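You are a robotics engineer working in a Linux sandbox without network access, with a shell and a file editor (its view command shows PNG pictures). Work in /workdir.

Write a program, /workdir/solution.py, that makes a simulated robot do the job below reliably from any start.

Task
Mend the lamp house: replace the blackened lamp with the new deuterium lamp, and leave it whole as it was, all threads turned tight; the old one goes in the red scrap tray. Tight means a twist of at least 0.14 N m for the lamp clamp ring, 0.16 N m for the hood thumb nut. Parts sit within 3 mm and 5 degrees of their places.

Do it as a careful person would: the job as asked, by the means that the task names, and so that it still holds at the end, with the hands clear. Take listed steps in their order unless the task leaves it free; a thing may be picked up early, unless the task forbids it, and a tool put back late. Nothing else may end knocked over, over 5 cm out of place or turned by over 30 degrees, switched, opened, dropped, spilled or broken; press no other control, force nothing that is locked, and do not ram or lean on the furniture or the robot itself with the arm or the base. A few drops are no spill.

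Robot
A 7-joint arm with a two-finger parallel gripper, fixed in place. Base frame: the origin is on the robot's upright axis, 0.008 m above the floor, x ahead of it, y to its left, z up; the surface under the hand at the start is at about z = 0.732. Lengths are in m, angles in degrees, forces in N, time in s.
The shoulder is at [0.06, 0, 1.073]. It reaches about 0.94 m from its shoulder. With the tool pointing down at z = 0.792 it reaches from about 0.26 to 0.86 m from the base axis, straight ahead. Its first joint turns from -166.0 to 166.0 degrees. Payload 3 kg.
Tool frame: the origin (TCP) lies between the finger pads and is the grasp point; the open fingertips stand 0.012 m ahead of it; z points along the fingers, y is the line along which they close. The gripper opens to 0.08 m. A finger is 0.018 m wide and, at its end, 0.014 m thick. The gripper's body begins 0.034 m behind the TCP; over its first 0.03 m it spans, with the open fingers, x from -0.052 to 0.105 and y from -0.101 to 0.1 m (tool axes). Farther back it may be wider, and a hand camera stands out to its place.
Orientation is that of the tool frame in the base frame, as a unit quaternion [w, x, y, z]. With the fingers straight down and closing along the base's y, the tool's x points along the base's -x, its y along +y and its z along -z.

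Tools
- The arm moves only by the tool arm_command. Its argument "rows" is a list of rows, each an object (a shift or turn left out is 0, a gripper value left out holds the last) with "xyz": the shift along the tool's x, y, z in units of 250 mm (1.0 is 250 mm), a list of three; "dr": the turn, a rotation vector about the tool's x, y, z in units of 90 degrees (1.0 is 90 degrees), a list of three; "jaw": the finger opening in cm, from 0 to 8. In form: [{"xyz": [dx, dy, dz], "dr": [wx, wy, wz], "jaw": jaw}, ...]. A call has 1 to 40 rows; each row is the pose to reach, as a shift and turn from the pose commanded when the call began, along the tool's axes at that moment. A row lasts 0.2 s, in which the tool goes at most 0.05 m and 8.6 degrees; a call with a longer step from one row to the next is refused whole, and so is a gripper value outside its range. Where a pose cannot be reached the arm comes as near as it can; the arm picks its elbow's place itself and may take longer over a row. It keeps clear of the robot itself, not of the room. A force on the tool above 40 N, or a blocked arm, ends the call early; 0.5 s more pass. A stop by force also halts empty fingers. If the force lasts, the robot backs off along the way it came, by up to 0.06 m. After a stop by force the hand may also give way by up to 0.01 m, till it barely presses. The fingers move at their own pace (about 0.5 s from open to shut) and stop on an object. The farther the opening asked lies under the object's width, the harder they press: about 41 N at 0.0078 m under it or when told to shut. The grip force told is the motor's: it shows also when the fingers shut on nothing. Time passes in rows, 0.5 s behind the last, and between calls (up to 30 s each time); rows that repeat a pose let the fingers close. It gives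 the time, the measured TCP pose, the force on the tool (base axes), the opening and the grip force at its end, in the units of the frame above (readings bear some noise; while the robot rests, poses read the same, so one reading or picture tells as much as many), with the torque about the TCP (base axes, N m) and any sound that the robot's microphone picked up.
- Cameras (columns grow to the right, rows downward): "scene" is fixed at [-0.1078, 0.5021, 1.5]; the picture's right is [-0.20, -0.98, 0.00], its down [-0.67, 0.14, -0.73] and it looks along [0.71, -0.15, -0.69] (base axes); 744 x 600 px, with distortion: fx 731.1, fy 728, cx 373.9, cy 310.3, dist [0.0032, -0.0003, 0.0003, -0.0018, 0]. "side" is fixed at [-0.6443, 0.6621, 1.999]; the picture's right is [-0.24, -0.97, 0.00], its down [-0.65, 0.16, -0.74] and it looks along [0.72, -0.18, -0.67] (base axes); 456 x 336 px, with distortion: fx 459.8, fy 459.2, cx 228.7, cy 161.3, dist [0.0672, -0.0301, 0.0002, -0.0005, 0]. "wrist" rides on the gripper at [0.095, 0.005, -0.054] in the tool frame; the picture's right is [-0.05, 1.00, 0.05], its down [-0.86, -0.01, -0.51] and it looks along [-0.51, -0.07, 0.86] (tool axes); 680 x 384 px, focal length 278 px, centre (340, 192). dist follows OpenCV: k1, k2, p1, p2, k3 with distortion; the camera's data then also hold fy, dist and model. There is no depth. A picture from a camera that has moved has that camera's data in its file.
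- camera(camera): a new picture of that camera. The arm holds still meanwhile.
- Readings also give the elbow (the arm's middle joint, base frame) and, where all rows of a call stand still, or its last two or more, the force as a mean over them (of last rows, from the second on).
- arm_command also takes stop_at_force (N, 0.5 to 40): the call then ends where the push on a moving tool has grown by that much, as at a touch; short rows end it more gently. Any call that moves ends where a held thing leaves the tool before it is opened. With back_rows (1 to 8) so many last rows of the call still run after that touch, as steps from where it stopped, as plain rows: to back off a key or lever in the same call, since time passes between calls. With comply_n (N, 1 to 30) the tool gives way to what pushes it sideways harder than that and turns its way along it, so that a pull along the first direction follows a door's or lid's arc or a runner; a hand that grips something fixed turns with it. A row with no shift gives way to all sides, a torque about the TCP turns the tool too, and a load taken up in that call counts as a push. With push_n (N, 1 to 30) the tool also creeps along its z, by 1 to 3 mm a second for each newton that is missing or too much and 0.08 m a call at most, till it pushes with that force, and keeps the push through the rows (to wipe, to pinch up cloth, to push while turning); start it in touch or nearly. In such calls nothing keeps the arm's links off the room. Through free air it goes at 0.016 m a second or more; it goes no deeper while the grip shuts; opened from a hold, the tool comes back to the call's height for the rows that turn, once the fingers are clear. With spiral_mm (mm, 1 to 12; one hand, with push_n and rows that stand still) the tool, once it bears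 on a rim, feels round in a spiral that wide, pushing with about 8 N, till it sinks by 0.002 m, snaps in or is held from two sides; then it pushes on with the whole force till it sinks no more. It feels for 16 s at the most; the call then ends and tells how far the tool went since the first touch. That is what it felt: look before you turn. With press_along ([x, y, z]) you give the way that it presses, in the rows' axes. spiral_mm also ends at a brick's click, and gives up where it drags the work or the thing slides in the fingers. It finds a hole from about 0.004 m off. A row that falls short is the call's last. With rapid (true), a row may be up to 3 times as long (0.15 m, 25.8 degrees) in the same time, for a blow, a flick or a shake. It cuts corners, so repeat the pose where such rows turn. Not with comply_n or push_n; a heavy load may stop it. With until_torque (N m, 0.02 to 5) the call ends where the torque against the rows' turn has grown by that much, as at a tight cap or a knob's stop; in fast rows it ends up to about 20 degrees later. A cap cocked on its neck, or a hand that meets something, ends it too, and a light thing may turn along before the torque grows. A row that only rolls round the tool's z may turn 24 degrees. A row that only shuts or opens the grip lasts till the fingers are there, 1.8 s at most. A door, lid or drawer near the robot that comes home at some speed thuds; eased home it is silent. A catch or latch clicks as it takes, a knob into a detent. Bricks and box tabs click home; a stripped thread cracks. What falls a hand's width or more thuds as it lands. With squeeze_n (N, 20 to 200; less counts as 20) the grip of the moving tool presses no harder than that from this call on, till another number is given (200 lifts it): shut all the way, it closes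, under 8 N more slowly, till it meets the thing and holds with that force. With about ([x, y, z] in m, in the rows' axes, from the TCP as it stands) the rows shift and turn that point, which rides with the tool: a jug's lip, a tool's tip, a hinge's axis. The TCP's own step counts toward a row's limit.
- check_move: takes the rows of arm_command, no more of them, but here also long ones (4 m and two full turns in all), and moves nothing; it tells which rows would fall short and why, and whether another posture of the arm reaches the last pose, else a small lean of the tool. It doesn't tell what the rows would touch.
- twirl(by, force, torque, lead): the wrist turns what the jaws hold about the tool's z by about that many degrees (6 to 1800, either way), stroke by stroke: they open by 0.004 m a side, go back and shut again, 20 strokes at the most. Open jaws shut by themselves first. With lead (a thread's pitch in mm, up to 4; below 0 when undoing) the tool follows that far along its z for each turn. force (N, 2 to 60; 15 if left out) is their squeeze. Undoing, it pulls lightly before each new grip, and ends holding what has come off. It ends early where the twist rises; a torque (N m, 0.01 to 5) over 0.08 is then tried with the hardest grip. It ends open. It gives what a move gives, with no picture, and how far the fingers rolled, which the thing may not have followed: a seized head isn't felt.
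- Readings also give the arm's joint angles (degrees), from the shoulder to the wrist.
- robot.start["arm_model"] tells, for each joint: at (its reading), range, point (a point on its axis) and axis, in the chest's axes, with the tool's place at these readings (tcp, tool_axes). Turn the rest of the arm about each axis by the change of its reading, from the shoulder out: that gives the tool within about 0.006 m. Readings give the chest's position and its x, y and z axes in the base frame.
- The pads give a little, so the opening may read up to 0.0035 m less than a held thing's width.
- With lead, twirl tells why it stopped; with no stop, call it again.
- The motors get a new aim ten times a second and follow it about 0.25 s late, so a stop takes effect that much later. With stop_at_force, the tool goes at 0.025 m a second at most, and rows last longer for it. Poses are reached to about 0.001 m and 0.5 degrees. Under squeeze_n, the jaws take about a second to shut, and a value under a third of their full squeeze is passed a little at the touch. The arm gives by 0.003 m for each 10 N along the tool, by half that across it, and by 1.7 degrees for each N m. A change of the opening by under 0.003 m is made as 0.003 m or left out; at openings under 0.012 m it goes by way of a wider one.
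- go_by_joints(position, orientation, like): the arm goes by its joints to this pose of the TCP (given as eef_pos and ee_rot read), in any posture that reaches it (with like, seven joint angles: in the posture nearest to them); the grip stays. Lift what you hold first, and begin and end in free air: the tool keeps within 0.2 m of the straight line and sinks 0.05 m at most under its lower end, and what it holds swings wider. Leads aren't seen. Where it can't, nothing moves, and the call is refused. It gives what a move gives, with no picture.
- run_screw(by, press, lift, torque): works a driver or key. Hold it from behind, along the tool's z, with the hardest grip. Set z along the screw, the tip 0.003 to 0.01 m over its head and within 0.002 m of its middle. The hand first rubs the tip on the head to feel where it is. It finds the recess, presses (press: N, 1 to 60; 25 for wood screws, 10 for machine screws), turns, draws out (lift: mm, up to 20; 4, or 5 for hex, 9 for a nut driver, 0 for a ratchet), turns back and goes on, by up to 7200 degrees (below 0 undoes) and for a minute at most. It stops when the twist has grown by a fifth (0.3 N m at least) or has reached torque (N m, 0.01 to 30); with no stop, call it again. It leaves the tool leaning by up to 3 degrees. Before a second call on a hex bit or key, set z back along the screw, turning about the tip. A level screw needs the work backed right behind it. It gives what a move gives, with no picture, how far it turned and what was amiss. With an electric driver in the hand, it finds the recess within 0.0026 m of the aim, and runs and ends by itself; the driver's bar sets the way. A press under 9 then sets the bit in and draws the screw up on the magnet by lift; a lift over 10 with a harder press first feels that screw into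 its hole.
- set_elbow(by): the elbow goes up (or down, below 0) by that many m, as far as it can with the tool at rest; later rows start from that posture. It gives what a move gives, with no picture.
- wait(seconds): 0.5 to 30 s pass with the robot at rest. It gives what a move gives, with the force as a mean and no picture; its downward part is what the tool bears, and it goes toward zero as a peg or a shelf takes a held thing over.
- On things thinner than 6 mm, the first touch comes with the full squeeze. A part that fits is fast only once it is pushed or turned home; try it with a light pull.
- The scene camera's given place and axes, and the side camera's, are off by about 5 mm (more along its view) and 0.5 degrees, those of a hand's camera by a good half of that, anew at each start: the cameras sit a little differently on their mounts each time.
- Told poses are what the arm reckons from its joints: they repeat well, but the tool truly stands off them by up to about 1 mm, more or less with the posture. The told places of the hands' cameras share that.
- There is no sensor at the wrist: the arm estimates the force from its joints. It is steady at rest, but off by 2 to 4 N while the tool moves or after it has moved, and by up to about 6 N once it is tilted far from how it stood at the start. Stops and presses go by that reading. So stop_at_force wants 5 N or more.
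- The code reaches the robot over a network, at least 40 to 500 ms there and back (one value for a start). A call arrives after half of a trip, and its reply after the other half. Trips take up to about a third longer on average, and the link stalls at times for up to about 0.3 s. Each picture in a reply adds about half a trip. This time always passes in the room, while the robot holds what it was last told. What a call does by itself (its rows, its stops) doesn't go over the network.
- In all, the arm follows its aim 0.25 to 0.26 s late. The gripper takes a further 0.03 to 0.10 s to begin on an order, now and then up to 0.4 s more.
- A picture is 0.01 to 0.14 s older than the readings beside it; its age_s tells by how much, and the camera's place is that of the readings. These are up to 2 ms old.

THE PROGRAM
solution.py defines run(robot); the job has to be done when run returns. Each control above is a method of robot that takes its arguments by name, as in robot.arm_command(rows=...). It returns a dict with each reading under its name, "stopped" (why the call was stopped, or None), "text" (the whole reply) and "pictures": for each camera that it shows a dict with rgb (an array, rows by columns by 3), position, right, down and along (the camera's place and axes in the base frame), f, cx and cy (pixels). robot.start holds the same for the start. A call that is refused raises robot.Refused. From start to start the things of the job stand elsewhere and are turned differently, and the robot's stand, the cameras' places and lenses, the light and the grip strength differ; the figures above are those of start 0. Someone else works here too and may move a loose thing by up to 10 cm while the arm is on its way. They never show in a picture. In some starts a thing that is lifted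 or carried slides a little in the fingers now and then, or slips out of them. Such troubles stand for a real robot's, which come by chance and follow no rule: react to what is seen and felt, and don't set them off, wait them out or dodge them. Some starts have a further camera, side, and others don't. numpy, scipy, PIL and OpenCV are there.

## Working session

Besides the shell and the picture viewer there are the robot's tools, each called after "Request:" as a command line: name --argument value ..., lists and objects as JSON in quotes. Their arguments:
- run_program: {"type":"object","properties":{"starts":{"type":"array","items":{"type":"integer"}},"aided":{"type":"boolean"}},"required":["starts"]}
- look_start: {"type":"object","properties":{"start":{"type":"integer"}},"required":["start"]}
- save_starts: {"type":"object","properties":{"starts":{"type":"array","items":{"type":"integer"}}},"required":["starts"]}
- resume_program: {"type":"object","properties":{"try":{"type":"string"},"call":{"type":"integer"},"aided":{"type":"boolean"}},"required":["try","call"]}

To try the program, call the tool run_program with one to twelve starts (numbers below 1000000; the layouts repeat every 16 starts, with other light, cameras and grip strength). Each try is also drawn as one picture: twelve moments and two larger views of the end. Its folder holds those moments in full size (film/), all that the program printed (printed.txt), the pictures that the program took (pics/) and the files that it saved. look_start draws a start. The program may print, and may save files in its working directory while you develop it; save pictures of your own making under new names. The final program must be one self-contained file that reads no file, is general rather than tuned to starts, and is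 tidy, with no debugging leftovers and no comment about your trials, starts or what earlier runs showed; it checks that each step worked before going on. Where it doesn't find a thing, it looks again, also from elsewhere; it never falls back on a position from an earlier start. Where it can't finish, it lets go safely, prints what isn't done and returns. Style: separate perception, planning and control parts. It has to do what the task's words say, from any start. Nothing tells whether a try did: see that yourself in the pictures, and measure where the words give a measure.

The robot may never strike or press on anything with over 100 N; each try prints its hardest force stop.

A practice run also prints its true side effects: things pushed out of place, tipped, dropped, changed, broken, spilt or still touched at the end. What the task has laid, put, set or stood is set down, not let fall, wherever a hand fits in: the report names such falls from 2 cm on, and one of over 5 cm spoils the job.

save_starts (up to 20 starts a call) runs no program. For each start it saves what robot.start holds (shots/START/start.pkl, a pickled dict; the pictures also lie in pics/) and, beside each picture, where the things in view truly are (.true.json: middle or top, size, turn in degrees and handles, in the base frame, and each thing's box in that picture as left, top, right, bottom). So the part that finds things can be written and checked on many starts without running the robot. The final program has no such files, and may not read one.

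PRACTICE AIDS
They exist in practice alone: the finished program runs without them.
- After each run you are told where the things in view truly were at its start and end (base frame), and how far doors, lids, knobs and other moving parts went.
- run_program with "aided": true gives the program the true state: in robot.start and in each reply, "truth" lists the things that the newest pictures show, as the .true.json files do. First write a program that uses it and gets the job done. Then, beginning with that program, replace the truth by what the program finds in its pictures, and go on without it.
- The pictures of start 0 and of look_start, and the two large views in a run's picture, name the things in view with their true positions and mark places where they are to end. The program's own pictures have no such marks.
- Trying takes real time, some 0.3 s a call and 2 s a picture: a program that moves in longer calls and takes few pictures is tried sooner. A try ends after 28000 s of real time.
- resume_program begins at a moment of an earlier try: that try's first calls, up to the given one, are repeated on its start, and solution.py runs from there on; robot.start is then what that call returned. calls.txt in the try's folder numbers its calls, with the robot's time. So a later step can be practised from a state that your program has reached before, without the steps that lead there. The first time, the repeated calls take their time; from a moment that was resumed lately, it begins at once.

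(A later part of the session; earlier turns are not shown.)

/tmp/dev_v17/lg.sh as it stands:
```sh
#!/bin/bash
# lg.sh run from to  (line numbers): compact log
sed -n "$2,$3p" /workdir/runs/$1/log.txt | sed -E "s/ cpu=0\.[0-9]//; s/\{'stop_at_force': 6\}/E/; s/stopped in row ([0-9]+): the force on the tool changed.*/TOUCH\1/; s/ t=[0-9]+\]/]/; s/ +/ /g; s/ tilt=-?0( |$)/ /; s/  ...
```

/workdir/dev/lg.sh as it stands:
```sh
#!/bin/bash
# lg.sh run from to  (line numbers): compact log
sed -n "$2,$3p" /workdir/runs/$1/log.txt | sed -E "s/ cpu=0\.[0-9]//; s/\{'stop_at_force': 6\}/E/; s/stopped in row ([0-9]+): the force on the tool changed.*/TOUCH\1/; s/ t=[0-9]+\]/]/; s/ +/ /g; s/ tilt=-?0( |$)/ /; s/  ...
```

```bash
cd /workdir && n=$(grep -n "STEP 7" runs/019_start7/log.txt | head -1 | cut -d: -f1); dev/lg.sh 019_start7 $n $((n+24)) 200; echo; n=$(grep -n "STEP 7" runs/019_start2/log.txt | head -1 | cut -d: -f1); dev/lg.sh 019_start2 $n $((n+95)) 190 | grep -v "fit \|PIC"; grep -h ELBOW runs/019_*/log.txt | cut -c1-220
```

```text
[291] STEP 7 fit the new lamp
[291] grasp new lamp@[456.9 805.0 744.6] yaw=0.0 tilt=0.0 [494.3 568.1 778.8] spin=-92 tilt=180 -> [455.3 801.6 794.6] spin=182 tilt=40
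[292] . 17 [731.1 429.0 876.6] spin=-28 tilt=3 e=[0.0 0.0 0.0] F=[-0.1 0.5 0.2] Mz=0.05 gap=79.5 
[292] approach new lamp MISHAP the arm fell short of its pose
[292] take_hold new lamp [494.3 568.1 778.8] spin=-92 tilt=180 MISHAP the arm fell short of its pose
[292] pick new lamp [494.3 568.1 778.8] spin=-92 tilt=180 MISHAP the arm fell short of its pose
[292] STEP 7 fit the new lamp
[292] grasp new lamp@[456.9 805.0 744.6] yaw=0.0 tilt=0.0 [494.3 568.1 778.8] spin=-92 tilt=180 -> [456.6 804.2 790.0] spin=167 tilt=50
[293] . 16 [730.1 430.1 877.2] spin=-27 tilt=3 e=[0.0 0.0 0.0] F=[1.3 -0.1 -0.7] Mz=0.01 gap=79.5 
[293] approach new lamp MISHAP the arm fell short of its pose
[293] take_hold new lamp [494.3 568.1 778.8] spin=-92 tilt=180 MISHAP the arm fell short of its pose
[293] pick new lamp [494.3 568.1 778.8] spin=-92 tilt=180 MISHAP the arm fell short of its pose
[293] STEP 7 fit the new lamp
[293] grasp new lamp@[456.9 805.0 744.6] yaw=0.0 tilt=0.0 [494.3 568.1 778.8] spin=-92 tilt=180 -> [455.3 801.6 794.6] spin=182 tilt=40
[294] . 16 [728.5 431.3 878.9] spin=-27 tilt=3 e=[0.0 0.0 0.0] F=[1.2 -1.0 -0.8] Mz=-0.02 gap=79.5 
[294] approach new lamp MISHAP the arm fell short of its pose
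[294] take_hold new lamp [494.3 568.1 778.8] spin=-92 tilt=180 MISHAP the arm fell short of its pose
[294] pick new lamp [494.3 568.1 778.8] spin=-92 tilt=180 MISHAP the arm fell short of its pose
[294] STEP 7 fit the new lamp
[294] grasp new lamp@[456.9 805.0 744.6] yaw=0.0 tilt=0.0 [494.3 568.1 778.8] spin=-92 tilt=180 -> [456.6 804.2 790.0] spin=167 tilt=50
[295] . 16 [726.9 432.4 879.8] spin=-26 tilt=4 e=[0.0 0.0 0.0] F=[0.9 -0.9 -1.1] Mz=-0.03 gap=79.5 
[295] approach new lamp MISHAP the arm fell short of its pose
[295] take_hold new lamp [494.3 568.1 778.8] spin=-92 tilt=180 MISHAP the arm fell short of its pose
[295] pick new lamp [494.3 568.1 778.8] spin=-92 tilt=180 MISHAP the arm fell short of its pose
[296] . 14 [715.0 422.8 1016.1] spin=-26 tilt=4 e=[0.0 0.0 0.0] F=[0.9 -0.7 0.2] Mz=-0.04 gap=79.5 

[278] grasp new lamp@[409.7 484.8 751.2] yaw=54.3 tilt=95.0 [606.6 438.8 768.8] spin=-78 tilt=180 -> [382.5 447.0 748.5] spin=0 tilt=-10
[279] . 15 [380.7 444.4 783.4] spin=0 tilt=-10 e=[-0.0 -0.2 0.1] F=[0.0 0.3 1.0] Mz=-0.11 gap=80.0 [47 29 5 132 -14 9 10]
[280] grasp new lamp@[408.4 486.8 751.2] yaw=54.4 tilt=95.0 [606.6 438.8 768.8] spin=-78 tilt=180 -> [381.3 448.9 748.5] spin=-0 tilt=-10
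[280] approach new lamp -> [381.3 448.9 748.5] spin=-0 tilt=-10
[281] . 2 [379.8 446.5 783.5] spin=-0 tilt=-10 e=[0.3 0.0 0.1] F=[-0.1 -0.6 0.5] Mz=-0.07 gap=80.0 [47 29 5 132 -14 9 11]
[282] . 1 [379.8 446.5 783.5] spin=-0 tilt=-10 e=[0.3 0.0 0.1] F=[-0.2 -0.7 0.6] Mz=-0.08 gap=43.8 [47 29 5 132 -14 9 11]
[283] . 9 E [380.9 448.9 748.6] spin=-0 tilt=-10 e=[-0.4 0.0 0.2] F=[0.3 -0.4 1.3] Mz=-0.13 gap=40.6 [49 35 3 130 -15 6 12]
[284] . 2 {'squeeze_n': 20} [380.8 448.9 748.7] spin=-0 tilt=-10 e=[-0.5 0.0 0.3] F=[0.6 -0.7 1.3] Mz=-0.13 gap=26.6 g=20.5 [49 35 3 130 -15 6 12]
[284] take_hold new lamp [606.6 438.8 768.8] spin=-78 tilt=180 -> new lamp@[408.4 486.8 751.2] yaw=54.4 tilt=95.0
[286] . 6 {'stop_at_force': 14} [381.1 449.1 768.3] spin=-0 tilt=-10 e=[-0.2 0.2 -0.1] F=[-0.7 -0.8 -1.7] Mz=-0.21 gap=26.6 g=20.8 [48 32 5 131 -14 8 11]
[287] pick new lamp [606.6 438.8 768.8] spin=-78 tilt=180 -> None
[287] parking new lamp@[-46.6 0.0 5.7] yaw=-0.5 tilt=95.0 -> [221.1 455.0 751.5] spin=92 tilt=-5
[288] . 16 [221.5 455.0 772.0] spin=92 tilt=-5 e=[0.4 0.0 0.5] F=[1.6 0.2 -0.7] Mz=-0.09 gap=26.6 g=20.5 [26 33 37 136 -39 22 -67]
[289] ELBOW [26 33 37 136 -39 22 -67] -> [47 27 19 138 -13 17 -85] e=[-0.5 0.0 0.5] clock: 552.0
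eef_pos: [0.2206, 0.455, 0.772]
ee_rot: [-0.006, 0.987, -0.155, -0.043]
wrist_force: [1
[291] . 5 E [221.8 455.1 758.0] spin=92 tilt=-5 e=[0.8 0.1 0.5] F=[0.8 -0.6 1.2] Mz=0.15 gap=26.6 g=20.1 
[292] . 12 E [221.9 455.3 750.3] spin=92 tilt=-5 e=[0.9 0.3 -0.0] F=[0.6 -0.4 1.0] Mz=-0.05 gap=26.2 g=20.3 TOUCH8
[292] land [221.1 455.0 751.5] spin=92 tilt=-5 -> -0.0012
[293] . 1 [221.9 455.3 750.4] spin=92 tilt=-5 e=[0.9 0.3 0.1] F=[0.5 -0.8 1.6] Mz=-0.05 gap=39.4 [48 30 18 137 -14 15 -84]
[294] . 9 {'stop_at_force': 14} [222.8 454.6 785.7] spin=92 tilt=-5 e=[0.4 0.1 0.4] F=[0.1 -0.2 -1.2] Mz=-0.09 gap=39.4 [45 25 22 139 -12 19 -86]
[295] . 1 [222.9 454.5 785.7] spin=92 tilt=-5 e=[0.5 0.0 0.4] F=[0.3 -0.1 -1.3] Mz=-0.08 gap=79.4 [44 25 22 139 -12 19 -86]
[295] park -> None
[295] grasp new lamp@[177.4 469.6 751.2] yaw=161.7 tilt=95.0 [606.6 438.8 768.8] spin=-78 tilt=180 -> [221.7 455.4 752.7] spin=-88 tilt=55
[296] . 14 [238.0 450.7 784.3] spin=-86 tilt=55 e=[1.0 0.3 0.6] F=[-0.5 -1.3 0.3] Mz=-0.27 gap=79.4 [53 34 0 122 58 65 24]
[297] grasp new lamp@[175.7 469.9 751.2] yaw=162.5 tilt=95.0 [606.6 438.8 768.8] spin=-78 tilt=180 -> [220.2 456.2 752.7] spin=-88 tilt=55
[297] approach new lamp -> [220.2 456.2 752.7] spin=-88 tilt=55 cpu=1.2
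[298] . 2 [237.0 450.8 784.5] spin=-86 tilt=55 e=[0.9 -0.6 0.0] F=[0.0 -1.4 0.1] Mz=-0.19 gap=79.4 [53 34 0 122 58 65 24]
[299] . 1 [236.6 450.8 784.4] spin=-86 tilt=55 e=[0.5 -0.6 -0.1] F=[0.2 -1.3 0.0] Mz=-0.27 gap=40.3 [53 34 0 122 58 65 24]
[300] . 9 E [220.1 456.2 752.8] spin=-88 tilt=55 e=[-0.2 -0.0 0.1] F=[0.3 -0.3 0.4] Mz=-0.27 gap=40.3 [54 38 2 121 60 62 22]
[301] . 2 {'squeeze_n': 20} [220.1 456.3 752.9] spin=-88 tilt=55 e=[-0.2 0.1 0.2] F=[0.4 -0.1 0.5] Mz=-0.26 gap=26.9 g=16.7 [54 38 2 121 60 62 22]
[301] take_hold new lamp [606.6 438.8 768.8] spin=-78 tilt=180 -> new lamp@[175.7 469.9 751.2] yaw=162.5 tilt=95.0 cpu=1.2
[303] . 6 {'stop_at_force': 14} [220.2 455.9 773.1] spin=-88 tilt=55 e=[-0.1 -0.3 0.4] F=[-0.5 -0.6 -0.9] Mz=-0.39 gap=26.9 g=16.1 [54 35 2 123 60 63 24]
[304] pick new lamp [606.6 438.8 768.8] spin=-78 tilt=180 -> None cpu=1.3
[304] parking new lamp@[25.2 0.0 39.0] yaw=-179.9 tilt=140.1 -> [181.4 461.0 779.0] spin=-91 tilt=-40
[305] . 14 [187.4 460.8 806.7] spin=-90 tilt=-26 e=[0.0 0.0 0.0] F=[1.8 -0.5 -0.1] Mz=-0.05 gap=26.9 g=16.2 [131 31 -47 139 -8 25 110]
[305] park MISHAP the arm fell short of its pose
[305] parking new lamp@[25.2 0.0 39.0] yaw=-179.9 tilt=140.1 -> [121.3 520.2 779.0] spin=-91 tilt=-40
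[306] . 5 [168.7 479.9 798.8] spin=-90 tilt=-30 e=[0.0 0.0 0.0] F=[0.9 -0.2 0.9] Mz=-0.12 gap=26.9 g=16.4 [128 32 -42 134 -18 29 118]
[306] park MISHAP the arm fell short of its pose
[306] parking new lamp@[25.2 0.0 39.0] yaw=-179.9 tilt=140.1 -> [101.3 619.9 779.0] spin=-91 tilt=-40
[307] . 7 [166.9 483.3 798.9] spin=-90 tilt=-31 e=[0.0 0.0 0.0] F=[0.6 -0.4 1.1] Mz=-0.17 gap=26.9 g=17.0 [128 33 -42 134 -18 29 119]
[307] park MISHAP the arm fell short of its pose
[307] parking new lamp@[25.2 0.0 39.0] yaw=-179.9 tilt=140.1 -> [141.3 680.2 779.0] spin=-90 tilt=-40
[308] . 9 [141.6 680.1 798.7] spin=-90 tilt=-40 e=[0.3 -0.1 -0.3] F=[1.3 -0.4 -0.3] Mz=0.18 gap=26.6 g=21.0 [124 61 -42 88 -4 50 107]
[309] ELBOW [124 61 -42 88 -4 50 107] -> [112 54 -26 87 -23 53 117] e=[0.7 0.3 0.1] clock: 587.1
eef_pos: [0.142, 0.6805, 0.7991]
ee_rot: [0.34, 0.06, 0.938, -0.023]
wrist_force: [0.9,
[311] . 5 E [141.5 680.5 785.5] spin=-91 tilt=-40 e=[0.2 0.3 0.5] F=[0.8 0.9 1.8] Mz=-0.09 gap=26.6 g=21.1 [117 58 -33 87 -14 51 113]
[312] . 13 E [141.4 680.8 778.6] spin=-91 tilt=-40 e=[0.1 0.6 -0.0] F=[0.9 0.3 2.6] Mz=-0.06 gap=26.6 g=20.6 TOUCH9
[312] land [141.3 680.2 779.0] spin=-90 tilt=-40 -> -0.0004
[313] . 1 [141.5 680.8 778.6] spin=-91 tilt=-40 e=[0.2 0.6 -0.0] F=[1.1 0.8 1.7] Mz=-0.08 gap=39.7 [121 61 -38 86 -7 50 110]
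[314] . 10 {'stop_at_force': 14} [127.6 682.6 816.5] spin=-92 tilt=-40 e=[-0.1 0.7 0.3] F=[1.9 -0.4 -1.3] Mz=-0.26 gap=39.7 [123 57 -39 87 -8 53 109]
[315] . 1 [127.7 682.6 816.3] spin=-92 tilt=-40 e=[-0.0 0.7 0.1] F=[1.8 -0.2 -1.3] Mz=-0.27 gap=79.7 [123 57 -39 87 -8 53 109]
[315] park -> None
[315] grasp new lamp@[147.1 680.0 732.9] yaw=-7.4 tilt=0.0 [606.6 438.8 768.8] spin=-78 tilt=180 -> [147.1 680.0 779.7] spin=-77 
[316] . 4 [147.7 680.1 815.1] spin=-77 e=[0.6 0.1 0.4] F=[-0.6 0.2 0.3] Mz=-0.32 gap=79.7 
[317] grasp new lamp@[146.8 679.8 732.9] yaw=-7.4 tilt=0.0 [606.6 438.8 768.8] spin=-78 tilt=180 -> [146.8 679.8 779.7] spin=-77 
[317] approach new lamp -> [146.8 679.8 779.7] spin=-77 
[318] . 2 [147.6 680.1 814.8] spin=-77 e=[0.8 0.2 0.0] F=[-0.9 0.1 0.3] Mz=-0.33 gap=79.7 
[319] . 1 [147.4 680.1 814.9] spin=-77 e=[0.6 0.2 0.1] F=[-0.7 0.3 0.2] Mz=-0.32 gap=41.0 
[320] . 9 E [146.6 680.2 779.1] spin=-77 e=[-0.2 0.3 -0.6] F=[0.4 0.2 1.1] Mz=-0.16 gap=41.0 
[321] . 2 {'squeeze_n': 20} [146.5 680.2 779.2] spin=-77 e=[-0.3 0.3 -0.5] F=[0.2 0.2 1.0] Mz=-0.16 gap=26.2 g=20.7 
[321] take_hold new lamp [606.6 438.8 768.8] spin=-78 tilt=180 -> new lamp@[146.8 679.8 732.9] yaw=-7.4 tilt=0.0
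[323] . 6 {'stop_at_force': 14} [146.6 679.8 799.4] spin=-77 e=[-0.2 -0.1 -0.3] F=[1.3 0.6 -1.8] Mz=-0.34 gap=26.2 g=20.7 
[324] pick new lamp [606.6 438.8 768.8] spin=-78 tilt=180 -> None
[325] . 25 [606.0 438.2 849.3] spin=-34 e=[-0.3 -0.6 -0.8] F=[-0.1 0.3 0.9] Mz=-0.1 gap=26.2 g=20.7 
[326] approach base -> [606.2 438.7 815.1] spin=-34 
[327] . 2 [606.0 438.3 849.4] spin=-34 e=[-0.3 -0.5 -0.5] F=[-0.1 0.4 1.0] Mz=-0.1 gap=26.2 g=20.5 
[328] . 10 E [606.4 438.6 820.2] spin=-34 e=[0.1 -0.2 -0.8] F=[-0.7 1.0 -0.4] Mz=-0.11 gap=26.2 g=20.9 
[9 t=22]     ELBOW [10 30 34 105 -20 52 -82] -> [17 27 25 105 -15 50 -86] e=[0.0 0.2 -0.2] clock: 21.5
[12 t=26]     ELBOW [5 31 39 105 -24 52 -170] -> [10 29 33 105 -20 51 -172] e=[0.0 -0.1 -0.7] clock: 26.3
[21 t=52]     ELBOW [16 30 29 108 -20 47 -80] -> [28 28 16 108 -10 46 -86] e=[0.1 0.3 0.2] clock: 52.5
[59 t=156]     ELBOW [17 29 27 139 -40 19 -151] -> [28 26 17 140 -27 16 -161] e=[0.1 0.2 -0.1] clock: 155.6
[410 t=917]     ELBOW [15 29 26 106 -17 48 -69] -> [29 27 10 107 -6 47 -75] e=[-0.2 0.7 -0.1] clock: 917.4
[449 t=1002]     ELBOW [7 33 30 104 -21 49 -179] -> [15 31 21 104 -14 47 -184] e=[-0.3 0.1 0.2] clock: 1002.3
[492 t=1168]     ELBOW [18 30 27 108 -18 46 -181] -> [30 28 14 108 -9 45 -186] e=[-0.6 -0.3 -0.3] clock: 1167.6
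[9 t=22]     ELBOW [24 47 30 74 -24 64 -84] -> [31 45 20 75 -15 63 -88] e=[-0.2 0.5 -0.1] clock: 22.3
[12 t=27]     ELBOW [21 49 35 74 -28 65 -172] -> [39 44 9 75 -7 62 -182] e=[-0.1 0.0 -0.2] clock: 27.4
[446 t=995]     ELBOW [15 48 35 81 -30 61 -177] -> [32 42 12 82 -10 57 -187] e=[0.6 0.5 0.3] clock: 994.7
[11 t=19]     ELBOW [19 35 33 97 -22 55 -172] -> [26 32 24 97 -15 54 -176] e=[-0.0 -0.2 -0.3] clock: 18.7
[60 t=137]     ELBOW [27 39 30 121 -39 30 -154] -> [47 34 11 123 -15 25 -170] e=[-0.3 0.4 0.3] clock: 137.1
[470 t=833]     ELBOW [19 35 28 100 -20 50 -179] -> [26 33 19 100 -14 49 -183] e=[0.1 -0.1 -0.1] clock: 833.1
[513 t=968]     ELBOW [31 41 25 88 -20 55 -181] -> [39 40 15 88 -12 54 -185] e=[-0.3 -0.3 0.1] clock: 967.8
[543 t=1085]     ELBOW [40 50 -27 74 24 61 -11] -> [34 48 -18 75 16 59 -8] e=[0.8 0.5 0.8] clock: 1084.7
[11 t=18]     ELBOW [8 24 29 111 -15 48 -175] -> [32 22 2 112 -1 47 -184] e=[-0.2 0.1 0.4] clock: 18.4
[104 t=217]     ELBOW [34 8 25 151 -9 22 -99] -> [34 8 25 151 -9 22 -99] e=[0.2 -0.6 -0.7] clock: 217.3
[276 t=497]     ELBOW [43 -15 -36 146 -12 46 -81] -> [43 -15 -36 146 -12 46 -81] e=[-0.0 -0.1 0.1] clock: 497.0
[292 t=525]     ELBOW [77 39 -45 110 37 48 -8] -> [54 30 -20 111 15 41 6] e=[0.6 -0.5 0.4] clock: 525.0
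[401 t=732]     ELBOW [61 22 -29 110 13 51 66] -> [61 22 -29 110 13 51 66] e=[-0.2 -0.4 -0.3] clock: 732.1
[411 t=750]     ELBOW [58 28 -25 111 16 45 64] -> [45 26 -11 111 7 44 70] e=[-0.1 -0.2 -0.3] clock: 750.5
[423 t=773]     ELBOW [-9 37 44 106 -33 50 -171] -> [3 32 29 107 -21 47 -179] e=[0.2 0.2 0.1] clock: 773.2
[9 t=21]     ELBOW [39 51 36 70 -30 67 -82] -> [51 47 18 71 -14 64 -88] e=[-0.4 -0.2 -0.1] clock: 21.2
[12 t=26]     ELBOW [41 50 33 71 -27 66 -172] -> [45 48 26 71 -21 65 -175] e=[-0.6 0.2 0.2] clock: 25.7
[55 t=143]     ELBOW [38 39 27 117 -33 32 -158] -> [46 37 19 118 -24 29 -163] e=[-0.0 -0.1 -0.6] clock: 142.6
[435 t=929]     ELBOW [33 50 35 77 -30 62 -177] -> [50 44 11 78 -10 58 -187] e=[0.4 0.1 0.5] clock: 929.4
[11 t=19]     ELBOW [14 38 29 91 -21 57 -173] -> [22 35 20 91 -14 56 -177] e=[0.1 0.2 0.3] clock: 18.6
[145 t=310]     ELBOW [18 14 31 151 -24 18 -103] -> [18 14 31 151 -24 18 -103] e=[0.4 0.4 -0.7] clock: 309.9
[277 t=503]     ELBOW [12 38 36 127 -62 21 -137] -> [40 30 10 131 -25 10 -162] e=[-0.2 -0.4 -0.8] clock: 503.2
[295 t=528]     ELBOW [118 50 -32 105 -34 56 -45] -> [102 46 -14 104 -48 63 -38] e=[-0.1 -0.4 0.3] clock: 528.5
[305 t=543]     ELBOW [28 45 39 113 19 41 -120] -> [40 40 26 112 33 45 -128] e=[-0.5 -0.0 -0.0] clock: 542.9
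[341 t=599]     ELBOW [61 43 -27 89 23 53 5] -> [55 42 -20 89 17 52 9] e=[-0.2 0.1 -0.3] clock: 599.2
[435 t=776]     ELBOW [48 34 -37 110 29 45 57] -> [30 29 -17 111 13 41 67] e=[-0.5 -0.3 -0.2] clock: 775.5
[464 t=827]     ELBOW [3 50 43 83 -36 62 -173] -> [24 41 14 85 -12 56 -185] e=[-0.2 1.0 0.2] clock: 826.9
[11 t=20]     ELBOW [8 42 39 88 -29 60 -169] -> [23 36 19 89 -13 57 -178] e=[-0.0 0.6 0.4] clock: 20.0
[131 t=301]     ELBOW [18 44 25 90 -22 51 -105] -> [25 42 17 90 -15 50 -109] e=[0.1 -0.1 0.1] clock: 301.0
[289 t=552]     ELBOW [26 33 37 136 -39 22 -67] -> [47 27 19 138 -13 17 -85] e=[-0.5 0.0 0.5] clock: 552.0
[309 t=587]     ELBOW [124 61 -42 88 -4 50 107] -> [112 54 -26 87 -23 53 117] e=[0.7 0.3 0.1] clock: 587.1
[469 t=863]     ELBOW [50 11 -39 143 15 29 65] -> [50 11 -39 143 14 29 65] e=[-0.5 0.2 -0.8] clock: 862.9
[9 t=19]     ELBOW [55 25 34 112 -18 49 -83] -> [68 22 20 112 -10 48 -88] e=[-0.0 -0.0 0.3] clock: 19.1
[12 t=23]     ELBOW [54 25 35 112 -19 48 -173] -> [66 22 22 112 -11 47 -178] e=[0.1 0.3 0.6] clock: 23.4
[61 t=158]     ELBOW [70 41 33 120 -43 32 -151] -> [86 36 18 122 -24 26 -163] e=[-0.4 -0.3 -0.4] clock: 158.0
[453 t=931]     ELBOW [60 22 29 110 -14 51 -78] -> [60 22 29 110 -14 52 -78] e=[-1.2 -1.2 -0.7] clock: 931.2
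[462 t=951]     ELBOW [60 28 28 111 -18 45 -76] -> [75 26 11 111 -7 44 -83] e=[-0.1 -0.2 -0.4] clock: 951.2
[474 t=974]     ELBOW [53 29 30 111 -20 45 -179] -> [65 27 18 111 -11 44 -185] e=[-0.6 0.4 0.2] clock: 973.7
[56 t=142]     ELBOW [-1 24 27 142 -36 19 -154] -> [13 22 15 144 -21 16 -165] e=[-0.2 -0.4 -0.6] clock: 141.9
[98 t=241]     ELBOW [-18 20 28 121 -14 42 -86] -> [-18 20 28 121 -14 42 -86] e=[-0.5 0.2 -0.0] clock: 241.2
[109 t=257]     ELBOW [-19 11 30 118 -7 53 -86] -> [-19 11 30 118 -7 53 -86] e=[-0.5 -0.1 -0.1] clock: 257.3
[112 t=261]     ELBOW [-17 18 28 121 -12 44 -82] -> [-17 18 28 121 -12 44 -82] e=[0.1 0.2 -0.2] clock: 260.6
[302 t=618]     ELBOW [-1 23 36 138 -32 26 -167] -> [10 20 25 139 -22 24 -174] e=[0.2 0.6 0.2] clock: 618.4
[394 t=815]     ELBOW [37 18 -27 121 12 44 30] -> [36 18 -27 121 12 44 30] e=[0.4 0.5 -0.5] clock: 814.8
[405 t=838]     ELBOW [23 19 -47 133 24 36 73] -> [12 16 -36 133 17 35 78] e=[0.2 -0.2 0.1] clock: 837.7
[434 t=900]     ELBOW [-23 21 28 119 -14 44 -182] -> [-23 21 28 119 -14 44 -182] e=[0.9 0.2 -0.0] clock: 900.1
[468 t=1024]     ELBOW [-24 20 29 119 -14 44 -181] -> [-24 20 29 119 -14 44 -181] e=[0.0 0.4 -0.8] clock: 1023.5
[471 t=1030]     ELBOW [-5 22 31 143 -33 21 -170] -> [10 20 18 144 -19 18 -180] e=[-0.2 0.2 0.1] clock: 1029.7
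[506 t=1150]     ELBOW [42 19 -28 122 13 42 56] -> [42 19 -28 122 13 42 56] e=[0.1 -0.2 -0.0] clock: 1150.5
[11 t=22]     ELBOW [30 47 31 76 -24 64 -173] -> [34 45 25 76 -20 63 -175] e=[-0.4 -0.0 0.0] clock: 22.0
[63 t=165]     ELBOW [23 35 29 124 -36 29 -156] -> [31 33 22 125 -27 26 -162] e=[-0.2 0.4 -0.2] clock: 164.6
[123 t=314]     ELBOW [48 28 27 118 -20 38 -76] -> [64 25 11 119 -8 37 -84] e=[0.1 0.2 -0.0] clock: 313.5
[9 t=17]     ELBOW [33 38 32 91 -23 58 -82] -> [40 36 22 91 -16 56 -86] e=[-0.1 -0.0 0.0] clock: 16.7
[12 t=20]     ELBOW [29 40 37 90 -27 59 -170] -> [50 34 11 92 -7 55 -181] e=[-0.4 0.1 -0.2] clock: 20.1
[105 t=215]     ELBOW [53 13 30 140 -13 30 -65] -> [53 13 29 140 -13 30 -65] e=[0.8 0.2 -0.6] clock: 215.1
[391 t=663]     ELBOW [43 12 40 140 -15 31 -64] -> [43 12 40 140 -15 31 -64] e=[0.1 -0.1 -0.8] clock: 662.6
[440 t=733]     ELBOW [16 41 45 97 -34 57 -172] -> [45 32 10 98 -7 51 -188] e=[-0.1 0.2 0.3] clock: 732.7
[496 t=852]     ELBOW [79 35 -29 98 20 53 21] -> [72 33 -21 98 14 52 24] e=[-0.0 0.0 0.0] clock: 852.1
[610 t=1017]     ELBOW [40 42 28 86 -22 58 -180] -> [47 40 18 87 -14 56 -184] e=[-0.2 0.4 0.2] clock: 1017.4
[3 t=11]     ELBOW [35 22 28 100 -12 60 8] -> [35 22 28 100 -12 60 8] e=[0.2 -0.4 -0.5] clock: 11.4
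[8 t=19]     ELBOW [34 29 30 104 -18 52 6] -> [44 27 18 104 -10 50 1] e=[-0.6 -0.2 0.0] clock: 19.0
[11 t=23]     ELBOW [31 30 33 104 -20 52 -82] -> [40 28 22 104 -13 51 -87] e=[-0.4 -0.1 0.1] clock: 23.4
[14 t=28]     ELBOW [28 31 37 104 -23 52 -171] -> [35 29 28 104 -17 51 -174] e=[-0.3 0.0 -0.1] clock: 27.8
[23 t=53]     ELBOW [40 27 26 108 -15 49 -92] -> [40 27 26 108 -15 49 -92] e=[0.0 -0.2 -0.3] clock: 53.1
[64 t=162]     ELBOW [45 44 34 111 -39 38 -155] -> [56 39 21 112 -24 33 -164] e=[-0.1 0.2 -0.1] clock: 162.4
[118 t=293]     ELBOW [46 2 34 152 -3 26 -103] -> [46 2 34 152 -3 26 -103] e=[-0.1 -0.0 -0.0] clock: 293.1
[401 t=862]     ELBOW [20 37 41 99 -29 55 -174] -> [38 31 19 100 -13 51 -184] e=[0.2 0.0 -0.2] clock: 862.1
[449 t=1036]     ELBOW [39 28 27 108 -17 49 -181] -> [58 25 6 108 -4 47 -190] e=[-0.2 -0.4 0.2] clock: 1036.2
[490 t=1181]     ELBOW [57 54 -30 68 27 65 -12] -> [53 52 -24 68 21 64 -9] e=[-0.5 -0.9 -0.1] clock: 1180.7
```

```bash
cd /workdir && sed -n '290,297p' runs/019_start7/calls.txt | cut -c1-700; sed -n '305,307p' runs/019_start2/calls.txt | cut -c1-700; head -3 runs/019_start7/calls.txt
```

```text
290 634.7 s arm_command
291 635.1 s camera
292 637.5 s arm_command
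293 639.3 s arm_command
294 640.9 s arm_command
295 642.5 s arm_command
296 644.3 s arm_command
297 647.8 s arm_command
305 580.9 s arm_command
306 582.3 s arm_command
307 583.3 s arm_command
1 0.2 s camera
2 8.7 s arm_command
3 9.1 s camera
```

```bash
cd /workdir && n=$(grep -n "STEP 4" runs/019_start10/log.txt | head -1 | cut -d: -f1); dev/lg.sh 019_start10 $n $((n+62)) 170
```

```text
[138] STEP 4 take off the heat shield
[138] grasp heat shield@[522.5 504.1 765.6] yaw=-65.5 tilt=0.0 None -> [522.5 504.1 824.2] spin=67 
[139] . 9 [522.2 503.9 859.3] spin=67 e=[-0.3 -0.2 0.1] F=[-0.9 0.8 -0.3] Mz=0.14 gap=79.6 
[140] PIC 23 wrist new lamp:true-est=[-3 1 -1] tilt 0/0
[140] fit follow_house 0.85 base d=[0.3 -0.4 0.0] [0.0 0.0 -0.4]
[140] fit follow_house 0.85 base d=[0.3 -0.4 0.0] [0.0 0.0 -0.4]
[140] fit on_seat 0.97 heat shield d=[-0.2 -0.0 -0.1] [0.0 0.0 0.0]
[140] grasp heat shield@[522.6 503.9 765.6] yaw=-65.6 tilt=0.0 None -> [522.6 503.9 824.2] spin=67 
[140] approach heat shield -> [522.6 503.9 824.2] spin=67 
[141] . 2 [522.5 504.3 859.1] spin=67 e=[-0.2 0.3 -0.1] F=[-0.8 0.9 -0.3] Mz=0.15 gap=79.6 
[142] . 1 [522.5 504.3 859.1] spin=67 e=[-0.2 0.3 -0.1] F=[-0.8 1.0 -0.4] Mz=0.14 gap=67.6 
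[143] . 9 E [522.6 504.2 823.7] spin=67 e=[-0.1 0.2 -0.5] F=[0.3 -0.7 2.4] Mz=0.19 gap=67.6 
[144] . 2 {'squeeze_n': 30} [522.6 504.2 823.8] spin=67 e=[-0.1 0.2 -0.4] F=[0.3 -0.7 2.3] Mz=0.19 gap=54.4 g=30.0 
[144] take_hold heat shield None -> heat shield@[522.6 503.9 765.6] yaw=-65.6 tilt=0.0
[145] PIC 24 wrist new lamp:true-est=[-3 1 -1] tilt 0/0 heat shield:true-est=[-1 -0 0] tilt 0/0
[145] fit learn_grip 0.93 heat shield d=[-0.1 -0.1 -0.6] [0.0 -0.0 -0.0]
[146] . 22 {'stop_at_force': 14} [522.4 503.9 909.2] spin=67 e=[-0.3 -0.1 -0.0] F=[-2.2 0.8 1.1] Mz=0.26 gap=54.4 g=30.8 
[147] PIC 25 wrist new lamp:true-est=[-3 1 -1] tilt 0/0 heat shield:true-est=[-1 0 -0] tilt 0/0
[147] pick heat shield -> None
[147] parking heat shield@[0.2 0.0 58.2] yaw=0.1 tilt=180.0 -> [263.5 404.8 793.6] spin=60 
[148] . 13 [263.8 405.2 814.9] spin=60 e=[0.3 0.3 1.3] F=[-0.5 -0.7 5.0] Mz=0.14 gap=52.0 g=29.6 
[149] PIC 26 wrist new lamp:true-est=[-3 1 -1] tilt 0/0 heat shield:true-est=[-1 -0 -20] tilt 2/0
[149] fit best 0.26 heat shield d=[-0.1 -0.1 -7.0] [-0.0 -0.0 0.0]
[149] fit best 0.30 heat shield d=[8.9 -14.3 -6.3] [-13.1 -8.7 -0.1]
[150] . 5 E [263.6 405.3 814.0] spin=60 e=[0.1 0.4 -0.0] F=[-1.2 0.2 3.2] Mz=0.12 gap=52.0 g=29.7 TOUCH2
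[150] land [263.5 404.8 793.6] spin=60 -> 0.0204
[151] . 4 [263.5 405.3 834.8] spin=60 e=[-0.0 0.4 0.8] F=[0.1 -1.0 0.9] Mz=0.2 gap=52.0 g=29.5 
[151] parking heat shield@[0.2 0.0 58.2] yaw=0.1 tilt=180.0 -> [223.4 464.8 793.6] spin=60 
[152] . 4 [223.2 465.0 813.8] spin=60 e=[-0.2 0.2 0.2] F=[-0.3 0.6 2.3] Mz=0.18 gap=52.0 g=29.8 
[153] PIC 27 wrist new lamp:true-est=[-3 1 -1] tilt 0/0 heat shield:true-est=[-0 1 -20] tilt 1/0
[153] fit track 0.79 new lamp d=[-3.3 -1.4 0.0] [0.0 0.0 -0.0]
[153] fit best 0.34 heat shield d=[0.1 -0.2 -17.8] [-0.0 0.0 0.0]
[153] fit best 0.30 heat shield d=[13.8 -15.9 -6.6] [-15.9 -13.8 0.0]
[154] . 5 E [223.5 465.0 813.7] spin=60 e=[0.1 0.2 0.0] F=[0.7 0.5 1.4] Mz=0.14 gap=52.0 g=30.0 TOUCH2
[154] land [223.4 464.8 793.6] spin=60 -> 0.0201
[155] . 4 [223.5 465.1 833.5] spin=60 e=[0.1 0.3 -0.2] F=[-0.1 0.4 0.6] Mz=0.09 gap=52.0 g=30.0 
[155] parking heat shield@[0.2 0.0 58.2] yaw=0.1 tilt=180.0 -> [163.4 424.8 793.6] spin=60 
[156] . 4 [162.9 424.7 813.3] spin=60 e=[-0.5 -0.1 -0.3] F=[-1.2 -0.7 1.5] Mz=0.14 gap=52.0 g=30.0 
[157] PIC 28 wrist new lamp:true-est=[0 2 -1] tilt 0/0 heat shield:true-est=[-1 1 -19] tilt 0/0
[157] fit best 0.37 heat shield d=[0.2 0.1 -16.8] [-0.0 -0.0 0.0]
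[157] fit best 0.37 heat shield d=[10.8 -10.3 -5.5] [-9.9 -10.6 -0.0]
[158] . 5 E [163.1 424.7 813.3] spin=60 e=[-0.2 -0.1 -0.0] F=[-1.2 0.3 1.6] Mz=0.18 gap=52.0 g=30.2 TOUCH2
[158] land [163.4 424.8 793.6] spin=60 -> 0.0197
[159] . 4 [162.9 425.0 833.2] spin=60 e=[-0.4 0.2 -0.1] F=[0.4 -0.2 2.2] Mz=0.06 gap=52.0 g=29.7 
[159] parking heat shield@[0.2 0.0 58.2] yaw=0.1 tilt=180.0 -> [123.4 504.8 793.6] spin=60 
[160] . 5 [123.4 505.2 813.5] spin=60 e=[-0.0 0.4 -0.1] F=[-2.4 0.4 2.1] Mz=0.14 gap=52.0 g=30.1 
[161] PIC 29 wrist new lamp:true-est=[0 2 -1] tilt 0/0 heat shield:true-est=[-2 1 -20] tilt 0/0
[161] fit best 0.39 heat shield d=[0.1 0.1 -18.1] [-0.0 -0.0 0.0]
[161] fit best 0.41 heat shield d=[11.9 -9.2 -5.2] [-8.5 -11.4 -0.1]
[162] . 5 E [123.7 505.2 813.5] spin=60 e=[0.3 0.3 -0.0] F=[-1.5 -0.7 2.2] Mz=0.12 gap=52.0 g=30.4 TOUCH3
[162] land [123.4 504.8 793.6] spin=60 -> 0.0199
[163] . 4 [124.0 505.0 833.8] spin=60 e=[0.6 0.1 0.3] F=[-0.4 0.4 -0.6] Mz=0.21 gap=52.0 g=29.9 
[163] parking heat shield@[0.2 0.0 58.2] yaw=0.1 tilt=180.0 -> [183.4 544.8 793.6] spin=60 
[164] . 4 [183.2 545.0 813.8] spin=60 e=[-0.2 0.2 0.2] F=[-0.7 0.7 3.2] Mz=0.11 gap=52.0 g=29.8 
[165] PIC 30 wrist new lamp:true-est=[0 2 -1] tilt 0/0 heat shield:true-est=[-1 1 -20] tilt 0/0
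[165] fit best 0.38 heat shield d=[-0.0 -0.1 -18.4] [-0.0 -0.0 -0.0]
[165] fit best 0.36 heat shield d=[15.0 -13.6 -5.6] [-12.8 -14.0 0.1]
[166] . 5 E [183.3 545.1 813.9] spin=60 e=[-0.1 0.3 0.0] F=[-0.4 0.0 3.7] Mz=0.12 gap=52.0 g=30.2 TOUCH2
[166] land [183.4 544.8 793.6] spin=60 -> 0.0203
[167] . 4 [183.1 544.8 833.3] spin=60 e=[-0.3 -0.0 -0.6] F=[1.0 1.8 0.6] Mz=0.22 gap=52.0 g=29.6 
[168] . 12 E [183.2 545.2 813.4] spin=60 e=[-0.2 0.4 -0.0] F=[0.6 0.2 1.7] Mz=0.25 gap=52.0 g=30.0 TOUCH9
[169] . 5 E [183.3 545.3 813.4] spin=60 e=[-0.1 0.5 0.0] F=[0.4 0.6 2.0] Mz=0.22 gap=52.0 g=30.0 TOUCH2
[169] land [183.4 544.8 794.4] spin=60 -> 0.0190
```

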